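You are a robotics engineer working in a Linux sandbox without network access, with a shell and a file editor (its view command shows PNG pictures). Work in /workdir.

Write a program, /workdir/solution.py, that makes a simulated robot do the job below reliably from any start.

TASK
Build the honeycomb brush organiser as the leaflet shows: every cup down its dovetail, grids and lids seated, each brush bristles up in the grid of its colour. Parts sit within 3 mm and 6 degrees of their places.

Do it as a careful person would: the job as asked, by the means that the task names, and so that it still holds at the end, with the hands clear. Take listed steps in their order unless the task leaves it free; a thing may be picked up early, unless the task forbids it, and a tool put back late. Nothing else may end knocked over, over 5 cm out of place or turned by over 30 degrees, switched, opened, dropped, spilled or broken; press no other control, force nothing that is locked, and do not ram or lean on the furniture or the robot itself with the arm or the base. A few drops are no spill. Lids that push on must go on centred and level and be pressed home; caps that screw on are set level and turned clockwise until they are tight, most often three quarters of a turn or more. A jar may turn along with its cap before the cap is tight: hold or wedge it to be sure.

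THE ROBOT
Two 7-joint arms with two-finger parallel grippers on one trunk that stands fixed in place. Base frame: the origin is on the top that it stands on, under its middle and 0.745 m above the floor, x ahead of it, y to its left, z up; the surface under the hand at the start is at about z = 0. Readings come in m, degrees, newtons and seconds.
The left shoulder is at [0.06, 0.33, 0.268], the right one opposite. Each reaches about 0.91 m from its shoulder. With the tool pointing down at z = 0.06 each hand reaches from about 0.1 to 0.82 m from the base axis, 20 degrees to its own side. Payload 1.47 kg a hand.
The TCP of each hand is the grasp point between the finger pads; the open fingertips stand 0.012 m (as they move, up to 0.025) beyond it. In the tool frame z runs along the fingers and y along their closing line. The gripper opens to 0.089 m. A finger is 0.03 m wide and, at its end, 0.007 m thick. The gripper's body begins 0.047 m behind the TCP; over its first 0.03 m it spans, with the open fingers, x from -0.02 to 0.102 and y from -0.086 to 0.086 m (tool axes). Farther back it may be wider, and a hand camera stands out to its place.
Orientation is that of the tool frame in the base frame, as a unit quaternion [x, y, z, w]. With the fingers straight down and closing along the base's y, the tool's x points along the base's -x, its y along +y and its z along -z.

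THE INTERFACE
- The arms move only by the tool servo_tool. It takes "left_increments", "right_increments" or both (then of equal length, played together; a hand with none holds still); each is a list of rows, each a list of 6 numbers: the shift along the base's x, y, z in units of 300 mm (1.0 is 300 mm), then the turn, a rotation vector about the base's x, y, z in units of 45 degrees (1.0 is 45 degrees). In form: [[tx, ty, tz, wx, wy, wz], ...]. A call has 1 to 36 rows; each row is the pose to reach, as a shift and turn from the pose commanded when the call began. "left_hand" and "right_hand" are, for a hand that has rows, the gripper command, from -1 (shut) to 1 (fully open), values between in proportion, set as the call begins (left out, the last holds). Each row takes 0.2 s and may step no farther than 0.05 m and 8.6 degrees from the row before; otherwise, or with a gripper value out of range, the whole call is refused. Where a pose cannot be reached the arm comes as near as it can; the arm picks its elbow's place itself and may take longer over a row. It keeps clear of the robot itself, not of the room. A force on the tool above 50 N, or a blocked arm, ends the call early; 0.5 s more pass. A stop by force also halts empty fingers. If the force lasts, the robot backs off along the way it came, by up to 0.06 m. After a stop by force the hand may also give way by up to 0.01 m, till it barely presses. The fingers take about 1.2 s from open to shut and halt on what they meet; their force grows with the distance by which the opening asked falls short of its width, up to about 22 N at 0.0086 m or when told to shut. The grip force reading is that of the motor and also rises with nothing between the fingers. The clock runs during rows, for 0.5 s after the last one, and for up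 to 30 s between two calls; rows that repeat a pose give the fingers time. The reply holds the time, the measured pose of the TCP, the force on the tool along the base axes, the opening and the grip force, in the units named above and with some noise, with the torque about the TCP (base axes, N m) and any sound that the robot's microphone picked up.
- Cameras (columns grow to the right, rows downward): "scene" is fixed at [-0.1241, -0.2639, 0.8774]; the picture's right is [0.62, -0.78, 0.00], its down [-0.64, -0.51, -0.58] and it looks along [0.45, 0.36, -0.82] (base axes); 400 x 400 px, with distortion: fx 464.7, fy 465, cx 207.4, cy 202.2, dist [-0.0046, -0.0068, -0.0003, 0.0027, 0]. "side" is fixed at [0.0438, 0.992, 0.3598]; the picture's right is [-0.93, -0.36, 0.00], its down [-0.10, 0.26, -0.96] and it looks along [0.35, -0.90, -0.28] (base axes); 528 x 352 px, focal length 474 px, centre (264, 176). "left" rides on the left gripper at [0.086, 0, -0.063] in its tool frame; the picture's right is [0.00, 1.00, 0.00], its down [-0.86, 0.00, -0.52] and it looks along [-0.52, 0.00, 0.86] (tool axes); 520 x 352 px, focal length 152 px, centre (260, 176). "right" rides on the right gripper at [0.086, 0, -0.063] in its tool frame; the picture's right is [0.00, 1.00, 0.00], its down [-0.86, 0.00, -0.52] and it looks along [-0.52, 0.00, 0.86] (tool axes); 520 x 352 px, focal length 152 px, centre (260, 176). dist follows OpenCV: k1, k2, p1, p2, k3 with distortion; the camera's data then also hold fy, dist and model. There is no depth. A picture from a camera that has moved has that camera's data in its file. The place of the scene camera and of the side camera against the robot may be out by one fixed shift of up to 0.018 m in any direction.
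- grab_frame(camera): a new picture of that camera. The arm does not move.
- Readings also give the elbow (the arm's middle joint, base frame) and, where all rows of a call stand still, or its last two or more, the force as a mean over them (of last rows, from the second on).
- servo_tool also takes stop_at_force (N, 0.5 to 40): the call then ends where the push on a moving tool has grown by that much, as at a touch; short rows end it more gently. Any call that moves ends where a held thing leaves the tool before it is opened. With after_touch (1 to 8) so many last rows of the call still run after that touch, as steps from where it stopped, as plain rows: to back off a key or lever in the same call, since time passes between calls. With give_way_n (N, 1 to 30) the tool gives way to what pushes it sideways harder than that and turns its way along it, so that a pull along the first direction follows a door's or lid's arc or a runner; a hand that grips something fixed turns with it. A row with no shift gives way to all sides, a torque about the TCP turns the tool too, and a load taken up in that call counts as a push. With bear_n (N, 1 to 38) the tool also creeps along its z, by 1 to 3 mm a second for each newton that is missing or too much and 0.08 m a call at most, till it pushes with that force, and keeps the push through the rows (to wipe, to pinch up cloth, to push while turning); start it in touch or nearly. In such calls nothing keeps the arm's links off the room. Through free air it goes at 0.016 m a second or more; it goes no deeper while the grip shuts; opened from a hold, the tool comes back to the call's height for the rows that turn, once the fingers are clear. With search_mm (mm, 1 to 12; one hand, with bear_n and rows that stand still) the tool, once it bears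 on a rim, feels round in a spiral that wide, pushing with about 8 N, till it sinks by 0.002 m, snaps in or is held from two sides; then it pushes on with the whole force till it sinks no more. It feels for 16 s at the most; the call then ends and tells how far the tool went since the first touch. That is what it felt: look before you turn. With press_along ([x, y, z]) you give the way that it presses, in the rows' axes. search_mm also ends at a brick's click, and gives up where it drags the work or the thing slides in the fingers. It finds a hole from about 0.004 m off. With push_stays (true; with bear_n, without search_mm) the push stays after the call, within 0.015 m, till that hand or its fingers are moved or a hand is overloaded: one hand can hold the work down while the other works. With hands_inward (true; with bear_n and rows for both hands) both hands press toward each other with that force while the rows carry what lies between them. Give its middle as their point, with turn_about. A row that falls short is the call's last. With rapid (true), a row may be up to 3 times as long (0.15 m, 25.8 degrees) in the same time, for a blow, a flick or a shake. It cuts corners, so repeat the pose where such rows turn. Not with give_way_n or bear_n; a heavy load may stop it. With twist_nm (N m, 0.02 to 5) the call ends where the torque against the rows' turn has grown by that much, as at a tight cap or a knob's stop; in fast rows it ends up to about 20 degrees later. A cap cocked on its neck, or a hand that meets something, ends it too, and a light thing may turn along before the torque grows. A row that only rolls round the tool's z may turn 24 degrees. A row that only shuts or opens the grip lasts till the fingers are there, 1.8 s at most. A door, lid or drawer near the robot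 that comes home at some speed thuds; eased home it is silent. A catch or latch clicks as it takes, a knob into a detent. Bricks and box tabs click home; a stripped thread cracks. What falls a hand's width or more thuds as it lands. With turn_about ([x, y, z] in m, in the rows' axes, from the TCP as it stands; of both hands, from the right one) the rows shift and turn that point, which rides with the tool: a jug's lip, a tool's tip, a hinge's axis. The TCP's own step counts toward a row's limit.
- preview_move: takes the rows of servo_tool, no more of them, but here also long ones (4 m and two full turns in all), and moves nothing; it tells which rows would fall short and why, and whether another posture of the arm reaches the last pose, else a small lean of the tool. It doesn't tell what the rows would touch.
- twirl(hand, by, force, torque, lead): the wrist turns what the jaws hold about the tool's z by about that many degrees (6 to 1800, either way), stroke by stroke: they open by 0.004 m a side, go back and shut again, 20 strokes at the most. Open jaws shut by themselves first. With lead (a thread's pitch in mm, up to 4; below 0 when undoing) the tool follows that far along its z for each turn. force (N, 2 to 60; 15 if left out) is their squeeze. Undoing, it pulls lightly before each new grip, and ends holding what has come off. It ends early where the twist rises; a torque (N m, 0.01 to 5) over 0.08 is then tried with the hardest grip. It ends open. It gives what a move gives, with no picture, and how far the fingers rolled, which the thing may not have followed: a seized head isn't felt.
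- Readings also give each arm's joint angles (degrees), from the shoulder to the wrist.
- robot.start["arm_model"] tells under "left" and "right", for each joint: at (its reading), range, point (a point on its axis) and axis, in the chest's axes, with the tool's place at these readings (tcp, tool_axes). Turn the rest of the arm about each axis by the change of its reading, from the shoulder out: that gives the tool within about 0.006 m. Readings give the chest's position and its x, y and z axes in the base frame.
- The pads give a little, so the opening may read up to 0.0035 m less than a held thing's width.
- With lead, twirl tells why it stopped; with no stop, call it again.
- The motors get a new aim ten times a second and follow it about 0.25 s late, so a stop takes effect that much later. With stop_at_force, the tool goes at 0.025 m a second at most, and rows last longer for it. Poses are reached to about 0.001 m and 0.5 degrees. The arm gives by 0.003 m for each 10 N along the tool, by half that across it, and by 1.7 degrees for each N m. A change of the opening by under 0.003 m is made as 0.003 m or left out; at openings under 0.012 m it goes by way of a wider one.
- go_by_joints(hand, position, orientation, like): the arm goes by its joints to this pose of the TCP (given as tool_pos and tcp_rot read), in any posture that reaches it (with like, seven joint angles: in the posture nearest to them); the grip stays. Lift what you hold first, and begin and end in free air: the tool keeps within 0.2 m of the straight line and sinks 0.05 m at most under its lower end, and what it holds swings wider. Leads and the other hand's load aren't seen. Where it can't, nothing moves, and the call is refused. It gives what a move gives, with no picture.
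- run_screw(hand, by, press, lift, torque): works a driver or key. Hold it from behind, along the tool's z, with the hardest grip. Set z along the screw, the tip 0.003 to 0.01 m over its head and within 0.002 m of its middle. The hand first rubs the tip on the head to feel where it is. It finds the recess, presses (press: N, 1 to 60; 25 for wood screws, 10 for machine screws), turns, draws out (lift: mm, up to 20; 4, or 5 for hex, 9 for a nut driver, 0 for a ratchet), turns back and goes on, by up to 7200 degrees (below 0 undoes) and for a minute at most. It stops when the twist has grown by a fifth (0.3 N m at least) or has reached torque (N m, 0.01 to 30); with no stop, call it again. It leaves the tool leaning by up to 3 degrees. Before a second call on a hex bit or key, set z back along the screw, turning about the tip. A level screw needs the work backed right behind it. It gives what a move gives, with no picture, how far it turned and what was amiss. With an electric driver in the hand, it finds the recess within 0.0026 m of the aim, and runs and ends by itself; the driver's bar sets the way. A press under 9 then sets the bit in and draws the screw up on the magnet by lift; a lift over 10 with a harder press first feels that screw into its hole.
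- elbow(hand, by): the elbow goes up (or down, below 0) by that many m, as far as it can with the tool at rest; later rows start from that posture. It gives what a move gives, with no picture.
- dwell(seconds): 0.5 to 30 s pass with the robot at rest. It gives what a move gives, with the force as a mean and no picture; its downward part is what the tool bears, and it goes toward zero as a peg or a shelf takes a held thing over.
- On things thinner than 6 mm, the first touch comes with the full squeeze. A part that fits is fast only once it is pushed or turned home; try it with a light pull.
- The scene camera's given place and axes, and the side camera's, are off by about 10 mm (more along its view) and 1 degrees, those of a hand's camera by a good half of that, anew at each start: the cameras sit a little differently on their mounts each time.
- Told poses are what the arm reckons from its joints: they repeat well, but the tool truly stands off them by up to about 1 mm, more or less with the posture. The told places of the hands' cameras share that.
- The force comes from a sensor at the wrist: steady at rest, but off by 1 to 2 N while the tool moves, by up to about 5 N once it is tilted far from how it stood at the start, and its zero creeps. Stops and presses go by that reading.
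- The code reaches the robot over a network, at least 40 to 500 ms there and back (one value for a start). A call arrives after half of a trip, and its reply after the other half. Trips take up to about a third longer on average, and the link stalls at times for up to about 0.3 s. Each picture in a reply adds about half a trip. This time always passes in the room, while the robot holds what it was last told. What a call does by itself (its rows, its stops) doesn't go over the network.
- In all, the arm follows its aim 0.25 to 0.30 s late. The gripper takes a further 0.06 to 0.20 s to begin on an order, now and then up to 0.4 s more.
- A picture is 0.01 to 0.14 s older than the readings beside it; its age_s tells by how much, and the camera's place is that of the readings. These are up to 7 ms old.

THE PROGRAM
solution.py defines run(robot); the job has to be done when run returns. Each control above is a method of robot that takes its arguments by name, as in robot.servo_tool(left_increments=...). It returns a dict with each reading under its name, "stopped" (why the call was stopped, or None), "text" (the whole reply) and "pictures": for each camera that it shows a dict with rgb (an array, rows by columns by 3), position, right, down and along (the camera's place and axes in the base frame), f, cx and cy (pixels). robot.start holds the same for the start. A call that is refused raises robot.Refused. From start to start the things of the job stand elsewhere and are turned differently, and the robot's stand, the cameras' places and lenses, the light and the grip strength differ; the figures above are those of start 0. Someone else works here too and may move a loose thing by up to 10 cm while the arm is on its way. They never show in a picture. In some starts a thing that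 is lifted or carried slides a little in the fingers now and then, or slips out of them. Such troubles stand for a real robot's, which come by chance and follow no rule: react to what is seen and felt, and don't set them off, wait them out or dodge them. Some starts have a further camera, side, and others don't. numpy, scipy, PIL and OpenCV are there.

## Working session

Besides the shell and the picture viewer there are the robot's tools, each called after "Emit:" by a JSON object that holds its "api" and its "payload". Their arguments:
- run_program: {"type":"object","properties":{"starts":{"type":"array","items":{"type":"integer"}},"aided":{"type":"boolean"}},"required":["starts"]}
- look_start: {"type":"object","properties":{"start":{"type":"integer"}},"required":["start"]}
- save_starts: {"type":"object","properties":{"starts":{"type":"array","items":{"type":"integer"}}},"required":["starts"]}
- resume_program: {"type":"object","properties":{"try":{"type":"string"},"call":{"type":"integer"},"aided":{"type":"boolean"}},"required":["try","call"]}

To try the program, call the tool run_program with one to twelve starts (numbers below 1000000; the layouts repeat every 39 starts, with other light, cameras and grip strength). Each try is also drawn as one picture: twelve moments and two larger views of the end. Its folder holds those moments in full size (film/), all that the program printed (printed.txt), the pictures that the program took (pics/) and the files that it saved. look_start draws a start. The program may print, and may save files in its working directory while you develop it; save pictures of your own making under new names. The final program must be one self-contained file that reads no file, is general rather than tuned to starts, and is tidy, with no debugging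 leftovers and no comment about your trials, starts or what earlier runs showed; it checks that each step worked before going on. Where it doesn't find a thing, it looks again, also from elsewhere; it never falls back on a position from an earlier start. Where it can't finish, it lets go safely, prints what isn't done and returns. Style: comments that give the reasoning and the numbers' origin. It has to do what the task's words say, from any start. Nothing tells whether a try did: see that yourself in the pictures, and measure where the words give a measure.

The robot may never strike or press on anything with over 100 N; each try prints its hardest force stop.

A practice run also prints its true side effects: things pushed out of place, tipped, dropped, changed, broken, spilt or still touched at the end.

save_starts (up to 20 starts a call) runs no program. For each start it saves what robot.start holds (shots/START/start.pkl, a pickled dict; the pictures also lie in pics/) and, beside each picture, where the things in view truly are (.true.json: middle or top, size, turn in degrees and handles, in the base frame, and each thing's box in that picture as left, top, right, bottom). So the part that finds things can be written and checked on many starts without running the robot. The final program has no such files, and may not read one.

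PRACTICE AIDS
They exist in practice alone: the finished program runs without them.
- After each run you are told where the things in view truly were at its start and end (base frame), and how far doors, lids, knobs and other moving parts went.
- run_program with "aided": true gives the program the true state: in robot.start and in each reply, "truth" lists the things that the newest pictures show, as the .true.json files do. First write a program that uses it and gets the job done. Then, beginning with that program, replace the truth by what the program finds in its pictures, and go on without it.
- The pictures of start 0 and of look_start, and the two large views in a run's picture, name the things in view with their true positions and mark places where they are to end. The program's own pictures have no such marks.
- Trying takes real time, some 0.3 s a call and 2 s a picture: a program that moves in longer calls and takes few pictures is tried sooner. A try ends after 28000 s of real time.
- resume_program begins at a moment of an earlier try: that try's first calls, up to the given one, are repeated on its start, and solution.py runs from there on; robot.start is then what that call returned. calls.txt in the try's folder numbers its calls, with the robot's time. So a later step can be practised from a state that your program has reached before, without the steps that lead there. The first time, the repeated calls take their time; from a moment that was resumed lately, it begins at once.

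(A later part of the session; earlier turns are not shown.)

```bash
cd /workdir && cat src/h_job.py
```

```text
# ----------------------------------------------------------------------------
# The organiser, as the leaflet shows it.
# ----------------------------------------------------------------------------
class Slot:
    """A place in the organiser, given from the part that carries it. period: the turn after which a part is alike."""

    def __init__(self, kind, base, offset, period):
        self.kind, self.base, self.offset, self.period = kind, base, offset, period
        self.thing = None

    @property
    def pose(self):
        return self.base.thing.pose @ self.offset

    @property
    def depth(self):
        """How far a part goes down from where it would land if it missed."""
        if self.kind in BRUSHES:
            return LID_TOP - self.offset[2, 3]
        return HUB_TOP - PLATE_TOP if self.kind in CUPS else PLUG

    def targets(self):
        """The part's equal poses, each with its cost. The last cup's neighbours leave the fingers no
        room to take it all the way: it is let go with its rail wholly in the dovetail."""
        if self.kind in CUPS:
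            return [(self.pose, 0)] + [(lifted(self.pose, lift), 1 + 100 * lift) for lift in (0.014, 0.017, 0.020)]
        return [(self.pose @ spin(z=turn), 0) for turn in range(0, 360, self.period)]

    def feelers(self, outward, ahead, misses):
        """The offsets at which to try for the opening, given the ways out from the hub and toward the camera."""
        if self.kind in CUPS:       # not farther out, where the rail would pass its slot by
            way, steps = outward, [(0, 0), (-1.8, 0), (0, 1.8), (0, -1.8)]
        elif self.kind in COVERS:   # a plug finds its way from 1.2 mm off; a picture errs most along the line of sight
            way, steps = ahead, [(0, 0), (-1.7, 0), (1.7, 0), (-3.4, 0), (3.4, 0)]
            steps += itertools.product((-0.9, 0.9, -2.6, 2.6), (-1.5, 1.5))
        else:                       # a hole takes a tip from 3.3 mm off; after a first miss, the tip is measured again
            way, steps = ahead, [(0, 0), (3.5, 0), (-3.5, 0), (0, 3.5), (0, -3.5)][:5 if misses else 1]
        return [(heading(bearing(way)) * along + heading(bearing(way) + 90) * across) / 1000 for along, across in steps]

    def distance(self, place):
        """How far the middle of a part at place is from where it belongs."""
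        middle = UP * SHAPES[self.kind].middle[2]
        return np.linalg.norm(apply(place, middle) - apply(self.pose, middle))

    def settle(self, views, others):
        """Fit a part within the play that it has in this place. From a single start, the fit might
        take the inner edge of a cup's 2.5 mm wall for the outer."""
        shape, lean = SHAPES[self.kind], 1 if self.kind in BRUSHES else 0.01
        starts = [self.pose @ shift(*aside) for aside in [(0, 0), *polygon(0.002, 4)]]
        fits = [refine(shape, start, views, others, (1, 1, 0.01, lean, lean, 1.5), NARROW) for start in starts]
        fits = [fit for fit in fits if self.distance(fit.pose) < 0.004] or [judge(shape, self.pose, views, others)]
        return max(fits, key=lambda fit: fit.support - 15 * self.distance(fit.pose))    # the nearer, in a near tie

    def seat(self, thing):
        self.thing, thing.slot = thing, self

    def vacate(self):
        self.thing.slot, self.thing = None, None


def leaflet_steps(stand):
    """The leaflet's steps, each a list of slots. Angles are about the hub: 0 is to the right, 90 the back."""
    root = Slot("stand", None, None, 60)
    root.seat(stand)
    cups = {angle: Slot(kind, root, spin(z=angle) @ shift(SEAT_RADIUS, 0, PLATE_TOP) @ spin(z=180), 360)
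            for kind, angles in (("tall", (60, 120)), ("medium", (0, 180)), ("low", (240, 300))) for angle in angles}
    covers = [Slot(kind, cups[angle], shift(z=CUP_HEIGHT[cups[angle].kind] - PLUG) @ spin(z=180 - angle),
                   60 if kind == "lid" else 120)
              for kind, angle in (("lid", 240), ("lid", 300), ("lid", 0), ("lid", 180), ("black grid", 120), ("purple grid", 60))]
    floor = CUP_FLOOR + PLUG - CUP_HEIGHT["tall"]
    brushes = [Slot(grid.kind.replace("grid", "brush"), grid, pose(heading(hole) * HOLE_RING + UP * floor), 15)
               for grid in covers[4:] for hole in HOLE_ANGLES]
    return [[slot for slot in cups.values() if slot.kind == kind] for kind in CUPS] + [covers, brushes]


def resting_places(thing, spots):
    """Poses, with their costs, in which a part can be put down to be taken anew: upright if the hand
    can manage it, else as near to that as will do, and not turned as it was the last times."""
    if thing.kind in CUPS:      # on its side, it lies on a flat other than the rail's
        ways = [(0, 0, 0)] + [(90, roll, 4) for roll in (60, 120, 180, 240, 300) if tilt_of(thing.pose) > 45]
    elif thing.kind in COVERS:  # from 60 degrees it drops back onto its plug; at 72 it stands on edge, at 141 on its knob
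        ways = [(0, 0, 0)] + [(tilt, roll, tilt / 15) for tilt in (25, 45, 60, 72, 141) for roll in range(0, 360, 30)
                              if tilt < tilt_of(thing.pose) + 5]
    else:
        ways = [(90, roll, 0) for roll in range(0, 360, 15)]
    places = []
    for (rank, spot), (tilt, roll, cost), yaw in itertools.product(enumerate(spots), ways, range(0, 360, 45)):
        place = pose(spot, rotation((0, 0, yaw)) @ rotation((0, tilt, 0)) @ rotation((0, 0, roll))) @ shift(*-thing.shape.middle)
        cost += 0.3 * rank + 2 * sum(gap_between(place, earlier)[1] < 25 for earlier in thing.rested)
        places.append((lifted(place, -apply(place, thing.shape.skin)[:, 2].min()), cost))
    return places


# ----------------------------------------------------------------------------
# The job.
# ----------------------------------------------------------------------------
TRIES = 9           # for one slot; putting a part down to take it anew counts as one
ROUNDS = 3          # of building and inspecting
TOUCH = 5           # N: well above the 1 to 2 N by which the reading is off in motion


class Job:
    def __init__(self, robot):
        self.arms = [Arm(robot, "left"), Arm(robot, "right")]
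        self.world = World(functools.partial(robot.dwell, seconds=0.5))
        self.planner = Planner(self.world, self.arms)
        self.busy = self.arms[1]    # the one arm that is not at rest
        self.steps, self.doubtful = [], []
        self.scans = 0
        self.lost_at = None         # where a part was last known that has gone from there

    # Getting about.
    def use(self, arm):
        if arm is not self.busy:
            self.travel(self.planner.rests[self.busy])
            self.busy = arm

    def move(self, arm, goal, near):
        """Swing the arm to goal, in a posture near the given one."""
        self.use(arm)
        joints = arm.solve(goal, near)
        stops = arm.allows(joints) and self.planner.route(arm, goal, joints)
        log("travel", arm.name, show(goal), np.round(joints).astype(int).tolist() if stops else None, stops and len(stops)) #DEV
        if not stops:
            raise Unreachable("the %s arm has no clear way to its goal" % arm.name)
        for stop in stops:
            before = arm.tool, arm.joints
            try:
                arm.swing(goal if stop is stops[-1] else arm.forward(stop)[0], stop)
            except Blocked:     # go back the way it came, and keep away from there
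                self.planner.bumps.append(arm.links(arm.joints)[2][-1])
                arm.swing(*before)
                raise

    def travel(self, station, goal=None):
        """Go to a station, or to a goal above it; one that proves out of reach is not planned for again."""
        try:
            self.move(station.arm, station.tool if goal is None else goal, station.joints)
        except Unreachable:
            self.planner.refused.append(station)
            raise

    def rise(self, arm, stand_off=0.0):
        """Draw the hand back along its fingers, then lift it above the things."""
        backed = arm.aim @ shift(z=-stand_off)
        goal = self.planner.above(backed, arm.gap, self.planner.space(arm.held), load_of(arm.held, arm.grasp))
        if stand_off:
            arm.glide(backed, 0.06)
        if gap_between(goal, backed)[0] > 0.002:
            arm.glide(goal, 0.1)

    def peek(self, arm, point, height, back, sides, pitch):
        """A picture from a viewpoint, as a list: empty if the arm cannot get there."""
        station = self.planner.viewpoint(arm, point, height, back, sides, pitch)
        with contextlib.suppress(Unreachable):
            if station:
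                self.travel(station)
                return [arm.look()]
        return []

    def look_round(self, arm, point, count=3, back=0.08, pitch=5):
        """Pictures of a point from several sides. The lens is wide: the hand need not come nearer than 0.26 m to its foot."""
        way = (point - arm.shoulder) * (1, 1, 0)
        point = point + unit(way) * max(0, 0.26 - np.linalg.norm(way))
        outward = bearing(way) + 25 * (self.scans % 3)
        sides = np.linspace(-120, 120, count) * (1 if (arm.joints[6] > 0) == (arm.name == "right") else -1)
        return [view for side in sides
                for view in self.peek(arm, point, 0.25, back, outward + side + np.array([0, 25, -25]), pitch)]

    def look_over(self, arm, point):
        """The same from above and then aslant, which shows heights and how the brushes lean."""
        return self.look_round(arm, point, 3) + self.look_round(arm, point, 4, 0.17, -15)

    def nearer_arm(self, point):
        return self.busy if self.busy.held else self.arms[int(point[1] < -0.05)]

    # Finding things.
    def scan(self, arm):
        """Pictures from 0.3 m up, in a zigzag over the arm's half of the table. Each new scan takes other places."""
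        ys = np.arange(0.1, 0.7, 0.08) if arm.name == "left" else np.arange(-0.36, 0.1, 0.08)
        views = []
        for k, y in enumerate(ys + 0.02 * (self.scans // 2 % 4)):
            point = np.array([0.25 if (k + self.scans) % 2 else 0.41, y, 0])
            views += self.peek(arm, point, 0.3, 0, bearing(arm.shoulder - point) + np.array([35, -35, 80, -80]), 15)
        return views

    def calibrate(self, arm, middle, views):
        """Take the hub from four sides and slants, and fit the camera's place on the hand to that."""
        outward = bearing(middle - arm.shoulder)
        stances = (120, 10, 0.02, 0.29), (40, -25, 0.07, 0.23), (-40, 0, 0.05, 0.275), (-120, -25, 0.09, 0.23)
        for side, pitch, back, height in stances:
            side *= 1 if arm.name == "left" else -1
            # Where the robot itself is in the way, the view is turned a little or taken from farther out.
            for aside, turn in itertools.product(((0, 0, 0), (0.05, 0, 0), (0.05, -0.05, 0), (0.1, -0.05, 0)), (0, 30, -30)):
                taken = self.peek(arm, middle + aside, height, back, [outward + side + turn], pitch)
                views += taken
                if taken:
                    break
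        fits = [(view, find_stand([view], middle, 0.025)) for view in views
                if view.arm is arm and np.linalg.norm((view.camera[:3, 3] - middle)[:2]) < 0.2]
        sightings = [(view, fit.pose) for view, fit in fits if fit]
        if len(sightings) < 2:
            raise Setback("the %s camera does not see the stand well enough" % arm.name)
        if self.world.stand:
            fit = calibrate(arm, sightings, self.world.stand.pose, 0.7)
        else:
            start = upright(np.median([place[:3, 3] for _, place in sightings], axis=0) * (1, 1, 0), yaw_of(sightings[-1][1]))
            fit = calibrate(arm, sightings, start, 10)
        log("calibrated", arm.name, len(sightings), "%.2f" % fit.support, show(fit.pose), diff(np.eye(4), arm.camera_error)) #DEV
        if fit.support < 0.45:
            arm.camera_error = np.eye(4)
            raise Setback("the %s camera's views of the stand do not agree" % arm.name)
        return fit.pose

    def survey(self):
        """Find the stand, calibrate both cameras on it, and find the leaflet and the parts."""
        left, right = self.arms
        self.world.things.clear()
        self.world.stand = None
        views = self.scan(left)
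        fits = [find_stand([view], view.camera[:3, 3], 0.16) for view in views if view.camera[1, 3] < 0.45]
        fit = max(filter(None, fits), key=lambda fit: fit.support * np.sqrt(fit.seen), default=None)
        if not fit:
            raise Setback("the stand is not in sight")
        place = self.calibrate(left, fit.pose[:3, 3] * (1, 1, 0), views)
        # The stand is alike from six sides. Its back, for the tall cups, is the side away from the robot.
        self.world.stand = self.world.add("stand", like_turn(place, spin(z=-90)))
        views += self.scan(right)
        self.calibrate(right, place[:3, 3], views)
        leaflet = find_leaflet(views)
        if not leaflet:
            raise Setback("the leaflet is not in sight")
        self.world.add("leaflet", leaflet.pose)
        self.world.note_table(views)
        self.steps = leaflet_steps(self.world.stand)
        self.world.seek(views, CUPS + COVERS)
        self.report() #DEV
        brushes = self.world.of_kind(*BRUSHES)
        if brushes and any(map(self.world.missing, BRUSHES)):     # in their rack they hide each other
            self.search_near(np.mean([brush.middle for brush in brushes], axis=0), ())
        if any(map(self.world.missing, KIT)):
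            self.search_table(CUPS + COVERS)

    def report(self): #DEV
        log("world", "; ".join(t.kind + show(t.pose) + (str(t.votes.round().astype(int).tolist()) if t.kind in CUPS else "") for t in self.world.things), "missing", [k for k in KIT if self.world.missing(k)]) #DEV

    def search_table(self, may_lie):
        self.scans += 1
        views = [view for arm in (self.busy, self.planner.other(self.busy)) for view in self.scan(arm)]
        self.world.review(views)
        self.world.seek(views, may_lie)
        self.report() #DEV

    def search_near(self, point, may_lie=KIT):
        """Look for missing parts round a point: someone may have moved one by 0.1 m, or it fell there."""
        views = self.look_round(self.nearer_arm(point), point, 4)
        self.world.review(views)
        self.world.seek(views, may_lie, point, 0.15)
        self.report() #DEV

    def lose(self, thing, why):
        self.world.things.remove(thing)
        self.lost_at = thing.middle
        raise Setback("the %s %s" % (thing.kind, why))

    def sight(self, arm, thing):
        """Settle a loose part's pose in a new picture."""
        view, others, before = arm.look(), self.world.bodies(thing), thing.pose
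        slack = (2, 2, 1, 1.5, 1.5, 0.01) if thing.kind in BRUSHES else (3, 3, 2, 3, 3, 4)
        fit = refine(fitting_shape(thing.kind), thing.pose, [view], others, slack)
        log("sight", thing.kind, "%.2f %d" % (fit.support, fit.seen), "like %.2f" % likeness(thing.kind, fit.pose, [view], others), diff(before, fit.pose)) #DEV
< truncated lines 274-445 >
... diff(base.pose, fit.pose), truly(Thing(base.kind, fit.pose))) #DEV
            if fit.support > PLAUSIBLE and fit.seen > 15:
                # A grid is seen so much aslant that the picture is worth no more than the knowledge of its seat.
                base.pose = between(slot.base.pose, fit.pose, 0.5 if slot.kind in BRUSHES else 1)
        return sure

    def insert(self, slot, k, station, misses):
        arm = station.arm
        thing, space = arm.held, self.planner.space(arm.held)
        lift = slot.targets()[k][0][2, 3] - slot.pose[2, 3]

        def over(height, out=0.0):
            """The tool's pose with the part at height above its seat, and that far out from the hub."""
            outward = unit((slot.pose - self.world.stand.pose)[:3, 3] * (1, 1, 0))
            return pose(UP * (height - lift) + outward * out) @ slot.targets()[k][0] @ arm.grasp.tool

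        self.travel(station, self.planner.above(station.tool, arm.gap, space, load_of(thing, arm.grasp)))
        if not (self.aim_at(arm, slot) or self.show_held(arm) or thing.kind in BRUSHES):
            raise Setback("the %s does not show in the fingers as it should" % thing.kind)
        station.check(over(lift))
        # Wait just above what borders on the way down; a cover, higher, so as not to hide its cup.
        wait = space.top(slot.pose[:3, 3], 0.009 if slot.kind in BRUSHES else 0.036) + 0.007 - slot.pose[2, 3]
        wait = max(wait, 0.042 * (slot.kind in COVERS))
        # A neighbour may lean 3 mm into the way. So cups and covers come down farther out, and move in at the last.
        out = 0.006 * (slot.kind not in BRUSHES)
        if not arm.can_follow([over(wait, out), over(lift)]):
            self.planner.refused.append(station)
            raise Unreachable("the %s hand cannot get down to the stand" % arm.name)
        for _ in range(3):
            arm.glide(over(wait, out), 0.08)
            self.aim_at(arm, slot)
            station.check(over(lift))
            distance, angle = gap_between(arm.tool, over(wait, out))
            if distance < 0.002 and angle < 1.5:
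                break
        entry = slot.depth + 0.006
        if arm.probe(over(entry, out), TOUCH) > 0.004:
            raise Setback("something is in the way of the %s" % thing.kind)
        for aside in slot.feelers(unit((over(0, 1) - over(0))[:3, 3]), arm.aim[:3, 0], misses):
            arm.settle(pose(aside) @ over(entry))
            log("entry", np.round(aside * 1000, 1), diff(over(entry), arm.tool), arm.force) #DEV
            if (self.lower_brush if slot.kind in BRUSHES else self.push_home)(arm, slot, over(lift)):
                break
            arm.glide(lifted(arm.aim, over(entry)[2, 3] - arm.aim[2, 3]))
        else:
            raise Setback("the %s does not find its way in" % thing.kind)
        self.let_go(arm)
        view = arm.look()
        self.follow_stand(arm, view)
        # Taking a part out again is the greater risk, so one picture alone does not condemn it.
        if not (self.is_seated(thing, slot, [view]) or self.is_seated(thing, slot, self.look_over(arm, thing.middle))):
            thing.votes[:], self.lost_at = 0, thing.middle
            raise Setback("the %s is not seated" % thing.kind)
        slot.seat(thing)

    def push_home(self, arm, slot, seat):
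        """Lower a cup or cover until it bears, with the tool about at seat. False if it does not enter."""
        def short():
            return arm.tool[2, 3] - seat[2, 3]

        def height():
            return (arm.tool @ inverse(arm.grasp.tool))[2, 3] - slot.pose[2, 3]

        def guided():
            """A cup with its whole rail in the dovetail slides home by itself, however it binds in the hand."""
            return slot.kind in CUPS and height() < HUB_TOP - PLATE_TOP - RAIL_TOP + 0.003

        def lower(force, **options):
            arm.probe(lifted(arm.aim, seat[2, 3] - beyond - arm.aim[2, 3]), force, **options)
            log("lower", force, diff(seat, arm.tool), arm.force) #DEV

        # One camera judges heights to 3 mm. So aim that far past the seat, unless the part is to be let go above it.
        beyond = 0.003 * (height() - short() < 0.005)
        lower(TOUCH)
        if height() > slot.depth - 0.003:
            lower(2 * TOUCH)        # enough for a chamfer to push a cup along its play
        if height() > slot.depth - 0.003:
            return False
        # What has entered and rubs is pushed harder, the hand yielding sideways so that it does not bind.
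        if short() > 0.0015 or slot.kind in COVERS:
            lower(12, give_way_n=2)
        if short() > 0.003 and not guided():
            lower(25, give_way_n=2)
        if short() > 0.0045 and slot.kind in COVERS:     # it has only dipped in on one side
            return False
        if short() > 0.0045 and not guided() or np.linalg.norm((arm.tool - seat)[:2, 3]) > 0.005:
            raise Setback("the %s does not go down into its place" % slot.kind)
        return True

    def lower_brush(self, arm, slot, seat):
        """Lower a brush onto the cup's floor. False if it lands on the grid instead."""
        def lower(height, *touch, **options):
            arm.probe(lifted(arm.aim, seat[2, 3] + height - arm.aim[2, 3]), *touch, **options)
            log("lower", touch, diff(seat, arm.tool), arm.force) #DEV
            return arm.tool[2, 3] - seat[2, 3] - height < 0.004

        # A stop takes 0.25 s. At 8 mm a second the push stays so light that the brush does not pivot in the fingers.
        if not lower(slot.depth - 0.009, 3, 0.008):
            return False
        if not (lower(0.003, TOUCH) or lower(0.003, 2 * TOUCH, give_way_n=1.5)):
            raise Setback("the %s does not go down into its place" % slot.kind)
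        lower(-0.002, 2.5, 0.005)       # a brush that drops the last millimetre may come to lean
        return True

    def is_seated(self, thing, slot, views):
        """Measure a part against its place. Once in, its fit holds it within 1.5 mm, and the pictures add up to 2.5 mm."""
        others, brush = self.world.bodies(thing), thing.kind in BRUSHES
        # It lies anywhere between where it was let go and its seat.
        fall = thing.pose[2, 3] - slot.pose[2, 3]
        free = max((refine(thing.shape, lifted(thing.pose, -drop), views, others, (2, 2, 3, 3, 3, 0.01 if brush else 3))
                    for drop in np.linspace(fall, 0, int(abs(fall) / 0.004) + 1)), key=lambda fit: fit.support)
        home = slot.settle(views, others)
        angle = tilt_of(free.pose) if brush else gap_between(like_turn(free.pose, slot.pose, slot.period), slot.pose)[1]
        near = slot.distance(free.pose) < 0.004 and angle < 5
        middle = shift(*thing.shape.middle * UP) #DEV
        log("seated?", thing.kind, "%.2f %d" % (free.support, free.seen), diff(slot.pose @ middle, like_turn(free.pose, slot.pose, slot.period) @ middle), "home %.2f" % home.support, diff(slot.pose @ middle, home.pose @ middle)) #DEV
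        # A fit that strays counts only if it is clearly the better. Thin brushes, which hide each other, bear least.
        seated = max(home.support, free.support) > PLAUSIBLE - 0.1 * brush and (near or home.support > free.support - 0.06)
        if seated and thing.kind in CUPS:   # it has to be mouth up, and a rail that shows on an outer side is not in the dovetail
            rail = sum(rail_votes(thing.kind, home.pose, view, others) for view in views)
            mouth = sum(mouth_vote(thing.kind, home.pose, view, others) for view in views)
            log("rail after", rail.round().astype(int).tolist(), "mouth %.0f" % mouth) #DEV
            seated = rail[2:5].max() < SURE and mouth > -SURE / 2
        if seated or free.support > PLAUSIBLE:
            thing.pose = (home if seated else free).pose
        return seated

    # The order of work.
    def in_the_way(self, slot):
        """Loose parts that lie in a slot or over it."""
        reach = 0.012 if slot.kind in BRUSHES else 0.036
        return [thing for thing in self.world.loose() if thing is not self.busy.held
                and np.hypot(*(thing.skin - slot.pose[:3, 3]).T[:2]).min() < reach]

    def fetch(self, slot):
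        """Take a part for the slot; failing that, one that has to be put elsewhere first."""
        if self.lost_at is not None:
            point, self.lost_at = self.lost_at, None
            self.search_near(point)
        for thing in self.in_the_way(slot):     # one that slipped, or was doubted, may be in its place after all
            if thing.kind == slot.kind and self.is_seated(thing, slot, self.look_over(self.arms[0], thing.middle)):
                return slot.seat(thing)
        if not self.world.loose(slot.kind):
            self.search_table([slot.kind])
        parts, blockers = self.world.loose(slot.kind), self.in_the_way(slot)
        if not parts:
            raise Setback("no %s is in sight" % slot.kind)
        for cup in parts if slot.kind in CUPS else ():
            self.study(cup)
        way = self.planner.transfer([part for part in parts if set(blockers) <= {part}], slot.targets(), self.busy)
        for thing in blockers + parts:
            way = way or self.way_to_rest(thing, slot)
        for thing in [] if way else blockers + parts:
            push = (lies(thing.pose) or thing.kind not in BRUSHES) and self.planner.shove(thing)
            if push:
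                log("SHOVE", thing.kind, show(thing.pose), show(push[0].tool), push[1]) #DEV
                self.shove(thing, *push)
        for thing in self.world.loose(*CUPS, *COVERS):      # a neighbour may be what leaves no room
            if thing not in parts and min(np.linalg.norm(thing.middle - part.middle) for part in parts) < 0.1:
                way = way or self.way_to_rest(thing, slot)
        if not way:
            self.search_near(parts[0].middle)
            raise Setback("no grasp fits a %s" % slot.kind)
        thing, grasp, station = way[:3]
        end = way[4] #DEV
        log("PICK", thing.kind, show(thing.pose), station.arm.name, "grasp", show(grasp.tool @ spin(x=180)), "cost %.1f %.1f %.1f" % (grasp.cost, station.cost, end.cost), "F" * int(station.joints[5] < 0), "to", show(end.tool @ inverse(grasp.tool))) #DEV
        self.pick(thing, grasp, station)

    def deliver(self, slot, misses):
        """Fit the held part. Where that is not on, or has failed again and again, put it down to take it anew."""
        arm = self.busy
        patience = 1 if arm.held.in_doubt else 4    # a cup whose rail was hidden may be turned wrongly
        way = (arm.held.kind == slot.kind and misses < patience and not self.in_the_way(slot)
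               and self.planner.transfer([arm.held], slot.targets(), arm))
        if way:
            self.insert(slot, way[3], way[4], misses)
        elif misses < patience + 2:
            self.put_down(arm, slot)
        else:
            self.let_down(arm)

    def recover(self):
        """After a setback: learn whether the hand still holds its part, and lift it clear."""
        arm = self.busy
        if arm.held:
            arm.set_gap(0)
            if arm.gap < 0.004:
                self.world.things.remove(arm.held)
                self.lost_at, arm.held = arm.tool[:3, 3], None
                print("The part has slipped out of the fingers.")
        self.rise(arm)

    def attempt(self, step):
        try:
            step()
            return True
        except (Setback, ValueError) as setback:    # a fit that has nothing to go by fails with the latter
            print("Setback: %s." % setback)
            if isinstance(setback, ValueError): print("CRASH", _tb.format_exc()) #DEV
            self.count = getattr(self, "count", 0) + 1 #DEV
            if self.count > 22: raise SystemError("dev abort") #DEV
        try:
            self.recover()
        except Setback as setback:
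            print("Setback: %s." % setback)
        return False

    def fill(self, slot):
        misses = 0
        for _ in range(TRIES):
            if slot.thing or not slot.base.thing:
                return
            if not self.busy.held:
                misses = 0
                self.attempt(lambda: self.fetch(slot))
            if self.busy.held:
                misses += not self.attempt(lambda: self.deliver(slot, misses))

    def slots(self):
        return [slot for step in self.steps for slot in step]

    def inspect(self):
        """Look the organiser over from all round, and take up again what is out of its place."""
        middle = self.world.stand.pose[:3, 3]
        views = self.look_over(self.arms[0], middle)
        if not (self.world.track_stand(views) or self.world.track_stand(views, search_round=True)):
            raise Setback("the stand is not where it was")
        self.doubtful = []
        for slot in reversed(self.slots()):
            thing = slot.thing
            if (thing and judge(thing.shape, thing.pose, views, self.world.bodies(thing)).seen > 25
                    and not self.is_seated(thing, slot, views)):
                if any(other.thing and other.base is slot for other in self.slots()):
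                    self.doubtful.append(slot)      # it carries others, which sit well
                else:
                    slot.vacate()
                    thing.votes[:], self.lost_at = 0, middle

    def empty_hand(self):
        for step in (self.put_down, self.put_down, self.let_down, self.let_down):
            if self.busy.held:
                self.attempt(lambda: step(self.busy))

    def work(self):
        while not self.attempt(self.survey) and self.scans < 2:
            self.scans += 1
        for _ in range(ROUNDS if self.steps else 0):
            for step in self.steps:
                for slot in self.planner.order([slot for slot in step if slot.base.thing and not slot.thing]):
                    self.fill(slot)
            self.empty_hand()
            self.attempt(self.inspect)
            if all(slot.thing for slot in self.slots()):
                break

    def finish(self):
        self.attempt(self.recover)
        self.empty_hand()
        self.attempt(lambda: self.travel(self.planner.rests[self.busy]))
        undone = [slot.kind for slot in self.slots() if not slot.thing or slot in self.doubtful]
        if not self.steps:
            print("Not done: nothing is built, as the stand or the leaflet was not found.")
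        elif undone:
            print("Not done: these parts are not in their places: %s." % ", ".join(undone))
        else:
            print("Done: all 18 parts are in their places.")


def run(robot):
    job = Job(robot)
    global JOB; JOB = job #DEV
    try:
        job.work()
    except Exception as error:      # whatever it is, the hands have to let go and get clear
        print("The work broke off: %r." % error)
        print("CRASH", _tb.format_exc()) #DEV
    job.count = -9 #DEV
    job.finish()
```

```bash
cd /workdir && sed -n 268,450p src/h_job.py
```

```text
    def sight(self, arm, thing):
        """Settle a loose part's pose in a new picture."""
        view, others, before = arm.look(), self.world.bodies(thing), thing.pose
        slack = (2, 2, 1, 1.5, 1.5, 0.01) if thing.kind in BRUSHES else (3, 3, 2, 3, 3, 4)
        fit = refine(fitting_shape(thing.kind), thing.pose, [view], others, slack)
        log("sight", thing.kind, "%.2f %d" % (fit.support, fit.seen), "like %.2f" % likeness(thing.kind, fit.pose, [view], others), diff(before, fit.pose)) #DEV
        if fit.support < REFUTED:
            self.lose(thing, "is not where it was")
        # One picture tells a thin rod's distance to 1 mm, half as well as the earlier ones from several sides.
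        if thing.kind not in BRUSHES or np.linalg.norm(apply(fit.pose, thing.shape.middle) - thing.middle) > 0.0025:
            thing.pose = fit.pose
        if thing.kind in CUPS:
            thing.weigh([view], others)
            log("rail", thing.votes.round().astype(int).tolist()) #DEV
        if gap_between(before, thing.pose)[1] > 20:
            raise Setback("the %s is turned otherwise than it seemed" % thing.kind)

    def study(self, cup):
        """Make sure of a cup's rail and mouth: look along one that lies, and from all round if doubt remains."""
        arm, others = self.nearer_arm(cup.middle), self.world.bodies(cup)
        for end in (0, 180) if lies(cup.pose) else ():
            sides = bearing(cup.pose[:3, 2]) % 180 + end + np.array([0, 20, -20, 40, -40])
            cup.weigh(self.peek(arm, cup.middle, 0.2, 0.19, sides, -15), others)
            log("ends", show(cup.pose), cup.votes.round().astype(int).tolist()) #DEV
        if cup.in_doubt:
            cup.weigh(self.look_round(arm, cup.middle), others)
            log("more rail", cup.votes.round().astype(int).tolist()) #DEV

    def follow_stand(self, arm, view):
        if not self.world.track_stand([view]):
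            self.rise(arm)
            self.world.track_stand(self.look_round(arm, self.world.stand.pose[:3, 3]), search_round=True)
            raise Setback("the stand is not where it was")

    def sight_held(self, arm, view):
        """Measure how the part sits in the fingers. Tells whether that is sure; a brush's tip has to be where expected."""
        thing, grasp = arm.held, arm.grasp
        if arm.gap < grasp.width - 0.005:
            raise Setback("the fingers have closed further")
        if thing.kind in BRUSHES and not grasp.firm:     # held square on, it lies along the picture's edge
            return False
        before = view.tool @ inverse(grasp.taken) #DEV
        if thing.kind in BRUSHES:
            thing.pose, tip = fit_held_brush(thing.shape, view, grasp.tool)
            sure = tip is not None and abs(tip) < 0.002
        else:
            # Each fit starts anew from how the part was taken, so that the pictures' errors do not add up.
            fit, slid = fit_held(thing.shape, view, grasp.taken, 5 if thing.kind in COVERS else 0.7)
            thing.pose, sure = fit.pose, fit.support > REFUTED
            if slid:
                grasp.taken = inverse(fit.pose) @ view.tool
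                log("slid") #DEV
        log("held", thing.kind, diff(inverse(view.tool) @ before, inverse(view.tool) @ thing.pose), truly(thing)) #DEV
        grasp.tool = inverse(thing.pose) @ view.tool
        return sure

    def show_held(self, arm):
        """Hold the part at other places until it stands out against what lies behind it. Tells whether it did."""
        start, joints, sure = arm.aim, arm.joints, False
        aside = np.cross(UP, start[:3, 0])
        for rise, across in ((0.04, 0), (0.02, 0.05), (0.02, -0.05), (0.08, 0), (0.06, 0.1), (0.06, -0.1)):
            with contextlib.suppress(Unreachable):
                if not sure:
                    self.move(arm, pose(UP * rise + unit(aside) * across) @ start, joints)
                    sure = self.sight_held(arm, arm.look())
        self.move(arm, start, joints)
        return sure

    # Taking and leaving parts.
    def pick(self, thing, grasp, station):
        arm = station.arm

        def backed():
            return thing.pose @ grasp.tool @ shift(z=-grasp.stand_off)

        self.travel(station, self.planner.above(lifted(backed(), 0.04), grasp.opening, self.planner.space()))
        arm.set_gap(grasp.opening)
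        self.sight(arm, thing)
        if not arm.can_follow([backed(), thing.pose @ grasp.tool]):
            self.planner.refused.append(station)
            raise Unreachable("the %s hand cannot get down to the %s" % (arm.name, thing.kind))
        arm.glide(backed(), 0.1)
        self.sight(arm, thing)
        if gap_between(arm.tool, backed())[0] > 0.0015:
            arm.glide(backed())
        left = arm.probe(thing.pose @ grasp.tool, TOUCH)
        log("down", diff(thing.pose @ grasp.tool, arm.tool), arm.force) #DEV
        if left > 0.003:
            self.planner.blocked.append(thing.pose @ grasp.tool)
            self.rise(arm, grasp.stand_off)
            self.lose(thing, "or something beside it stopped the fingers")
        arm.set_gap(0)
        log("grip %.4f" % arm.gap, arm.force) #DEV
        if not -0.0045 < arm.gap - grasp.width < 0.003:     # the pads give by up to 3.5 mm
            arm.set_gap(grasp.opening)
            self.rise(arm, grasp.stand_off)
            self.lose(thing, "is not between the fingers")
        # The jaws centre the part, whatever the pictures said.
        held = inverse(arm.tool) @ thing.pose
        held[1, 3] = inverse(grasp.tool)[1, 3]
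        held[:3, :3] = grasp.tool[:3, :3].T
        arm.held, arm.grasp = thing, copy.copy(grasp)
        arm.grasp.tool = arm.grasp.taken = inverse(held)
        self.rise(arm)

    def let_go(self, arm):
        thing, grasp = arm.held, arm.grasp
        thing.pose = arm.tool @ inverse(grasp.tool)
        arm.held = None
        arm.set_gap(grasp.width + RELEASE)
        self.rise(arm, grasp.stand_off)
        return thing

    def way_to_rest(self, thing, slot):
        """The way to a free spot of the table: if it can be had, to one from which the part can be taken
        on to its slot; else to one at which it can be stood up; else to any."""
        space = self.planner.space(thing)
        places = [(place, cost) for place, cost in resting_places(thing, self.world.free_spots(thing))
                  if thing.kind not in BRUSHES or space.round_points(apply(place, thing.shape.skin[::4]), 0.03) > 0.02]
        goals = [([place for place in places if tilt_of(place[0]) < 1][:16], False)]
        if slot and slot.kind == thing.kind:
            goals.insert(0, (slot.targets(), True))
        for targets, firm in goals:
            holds = self.planner.holds(thing, targets, firm)
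            way = holds and self.planner.transfer([thing], places, self.busy, False, holds)
            if way:
                return way
        return self.planner.transfer([thing], places, self.busy, False)

    def shove(self, thing, station, push):
        arm = station.arm
        self.travel(station, self.planner.above(station.tool, 0, self.planner.space()))
        arm.set_gap(0)
        if arm.probe(station.tool, 3) < 0.003:
            arm.probe(pose(push) @ station.tool, 3)
        self.planner.blocked.append(station.tool)   # if the part is still there, this way is of no use
        self.rise(arm)
        self.lose(thing, "had to be pushed into the open")

    def put_down(self, arm, slot=None):
        thing, way = arm.held, self.way_to_rest(arm.held, slot)
        if not way:
            return self.let_down(arm)
        _, grasp, _, _, station = way
        place = station.tool @ inverse(grasp.tool)
        log("put down", thing.kind, show(place)) #DEV
        self.travel(station, self.planner.above(station.tool, arm.gap, self.planner.space(thing), load_of(thing, grasp)))
        sure = self.sight_held(arm, arm.look())
        station.check(place @ grasp.tool)
        if sure:
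            arm.glide(lifted(place @ grasp.tool, 0.025), 0.1)
        arm.probe(lifted(place @ grasp.tool, -0.001), 3)
        self.let_go(arm)
        thing.rested.append(place)
        self.sight(arm, thing)

    def let_down(self, arm):
        """Where the grip allows no planned rest: lower the hand as it is onto a free spot, by touch, and let go."""
        thing, load = arm.held, load_of(arm.held, arm.grasp)
        log("LET DOWN", thing.kind, show(arm.grasp.tool @ spin(x=180))) #DEV
        for spot in self.world.free_spots(thing):
            goal = self.planner.above(pose(spot, arm.aim[:3, :3]), arm.gap, self.planner.space(thing), load)
            with contextlib.suppress(Unreachable):
                self.move(arm, goal, arm.joints)
                break
        arm.probe(lifted(arm.aim, -lowest(arm.aim, arm.gap, load)), 3)
        self.let_go(arm)
        self.lose(thing, "had to be put down unmeasured")

    def aim_at(self, arm, slot):
        """Measure the held part and its place in one picture, so that the camera's errors cancel."""
        view = arm.look()
        sure = self.sight_held(arm, view)
        self.follow_stand(arm, view)
        base = slot.base.thing
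        if base is not self.world.stand:
            fit = slot.base.settle([view], self.world.bodies(base))
            log("base %.2f %d" % (fit.support, fit.seen), diff(base.pose, fit.pose), truly(Thing(base.kind, fit.pose))) #DEV
            if fit.support > PLAUSIBLE and fit.seen > 15:
                # A grid is seen so much aslant that the picture is worth no more than the knowledge of its seat.
                base.pose = between(slot.base.pose, fit.pose, 0.5 if slot.kind in BRUSHES else 1)
        return sure
```

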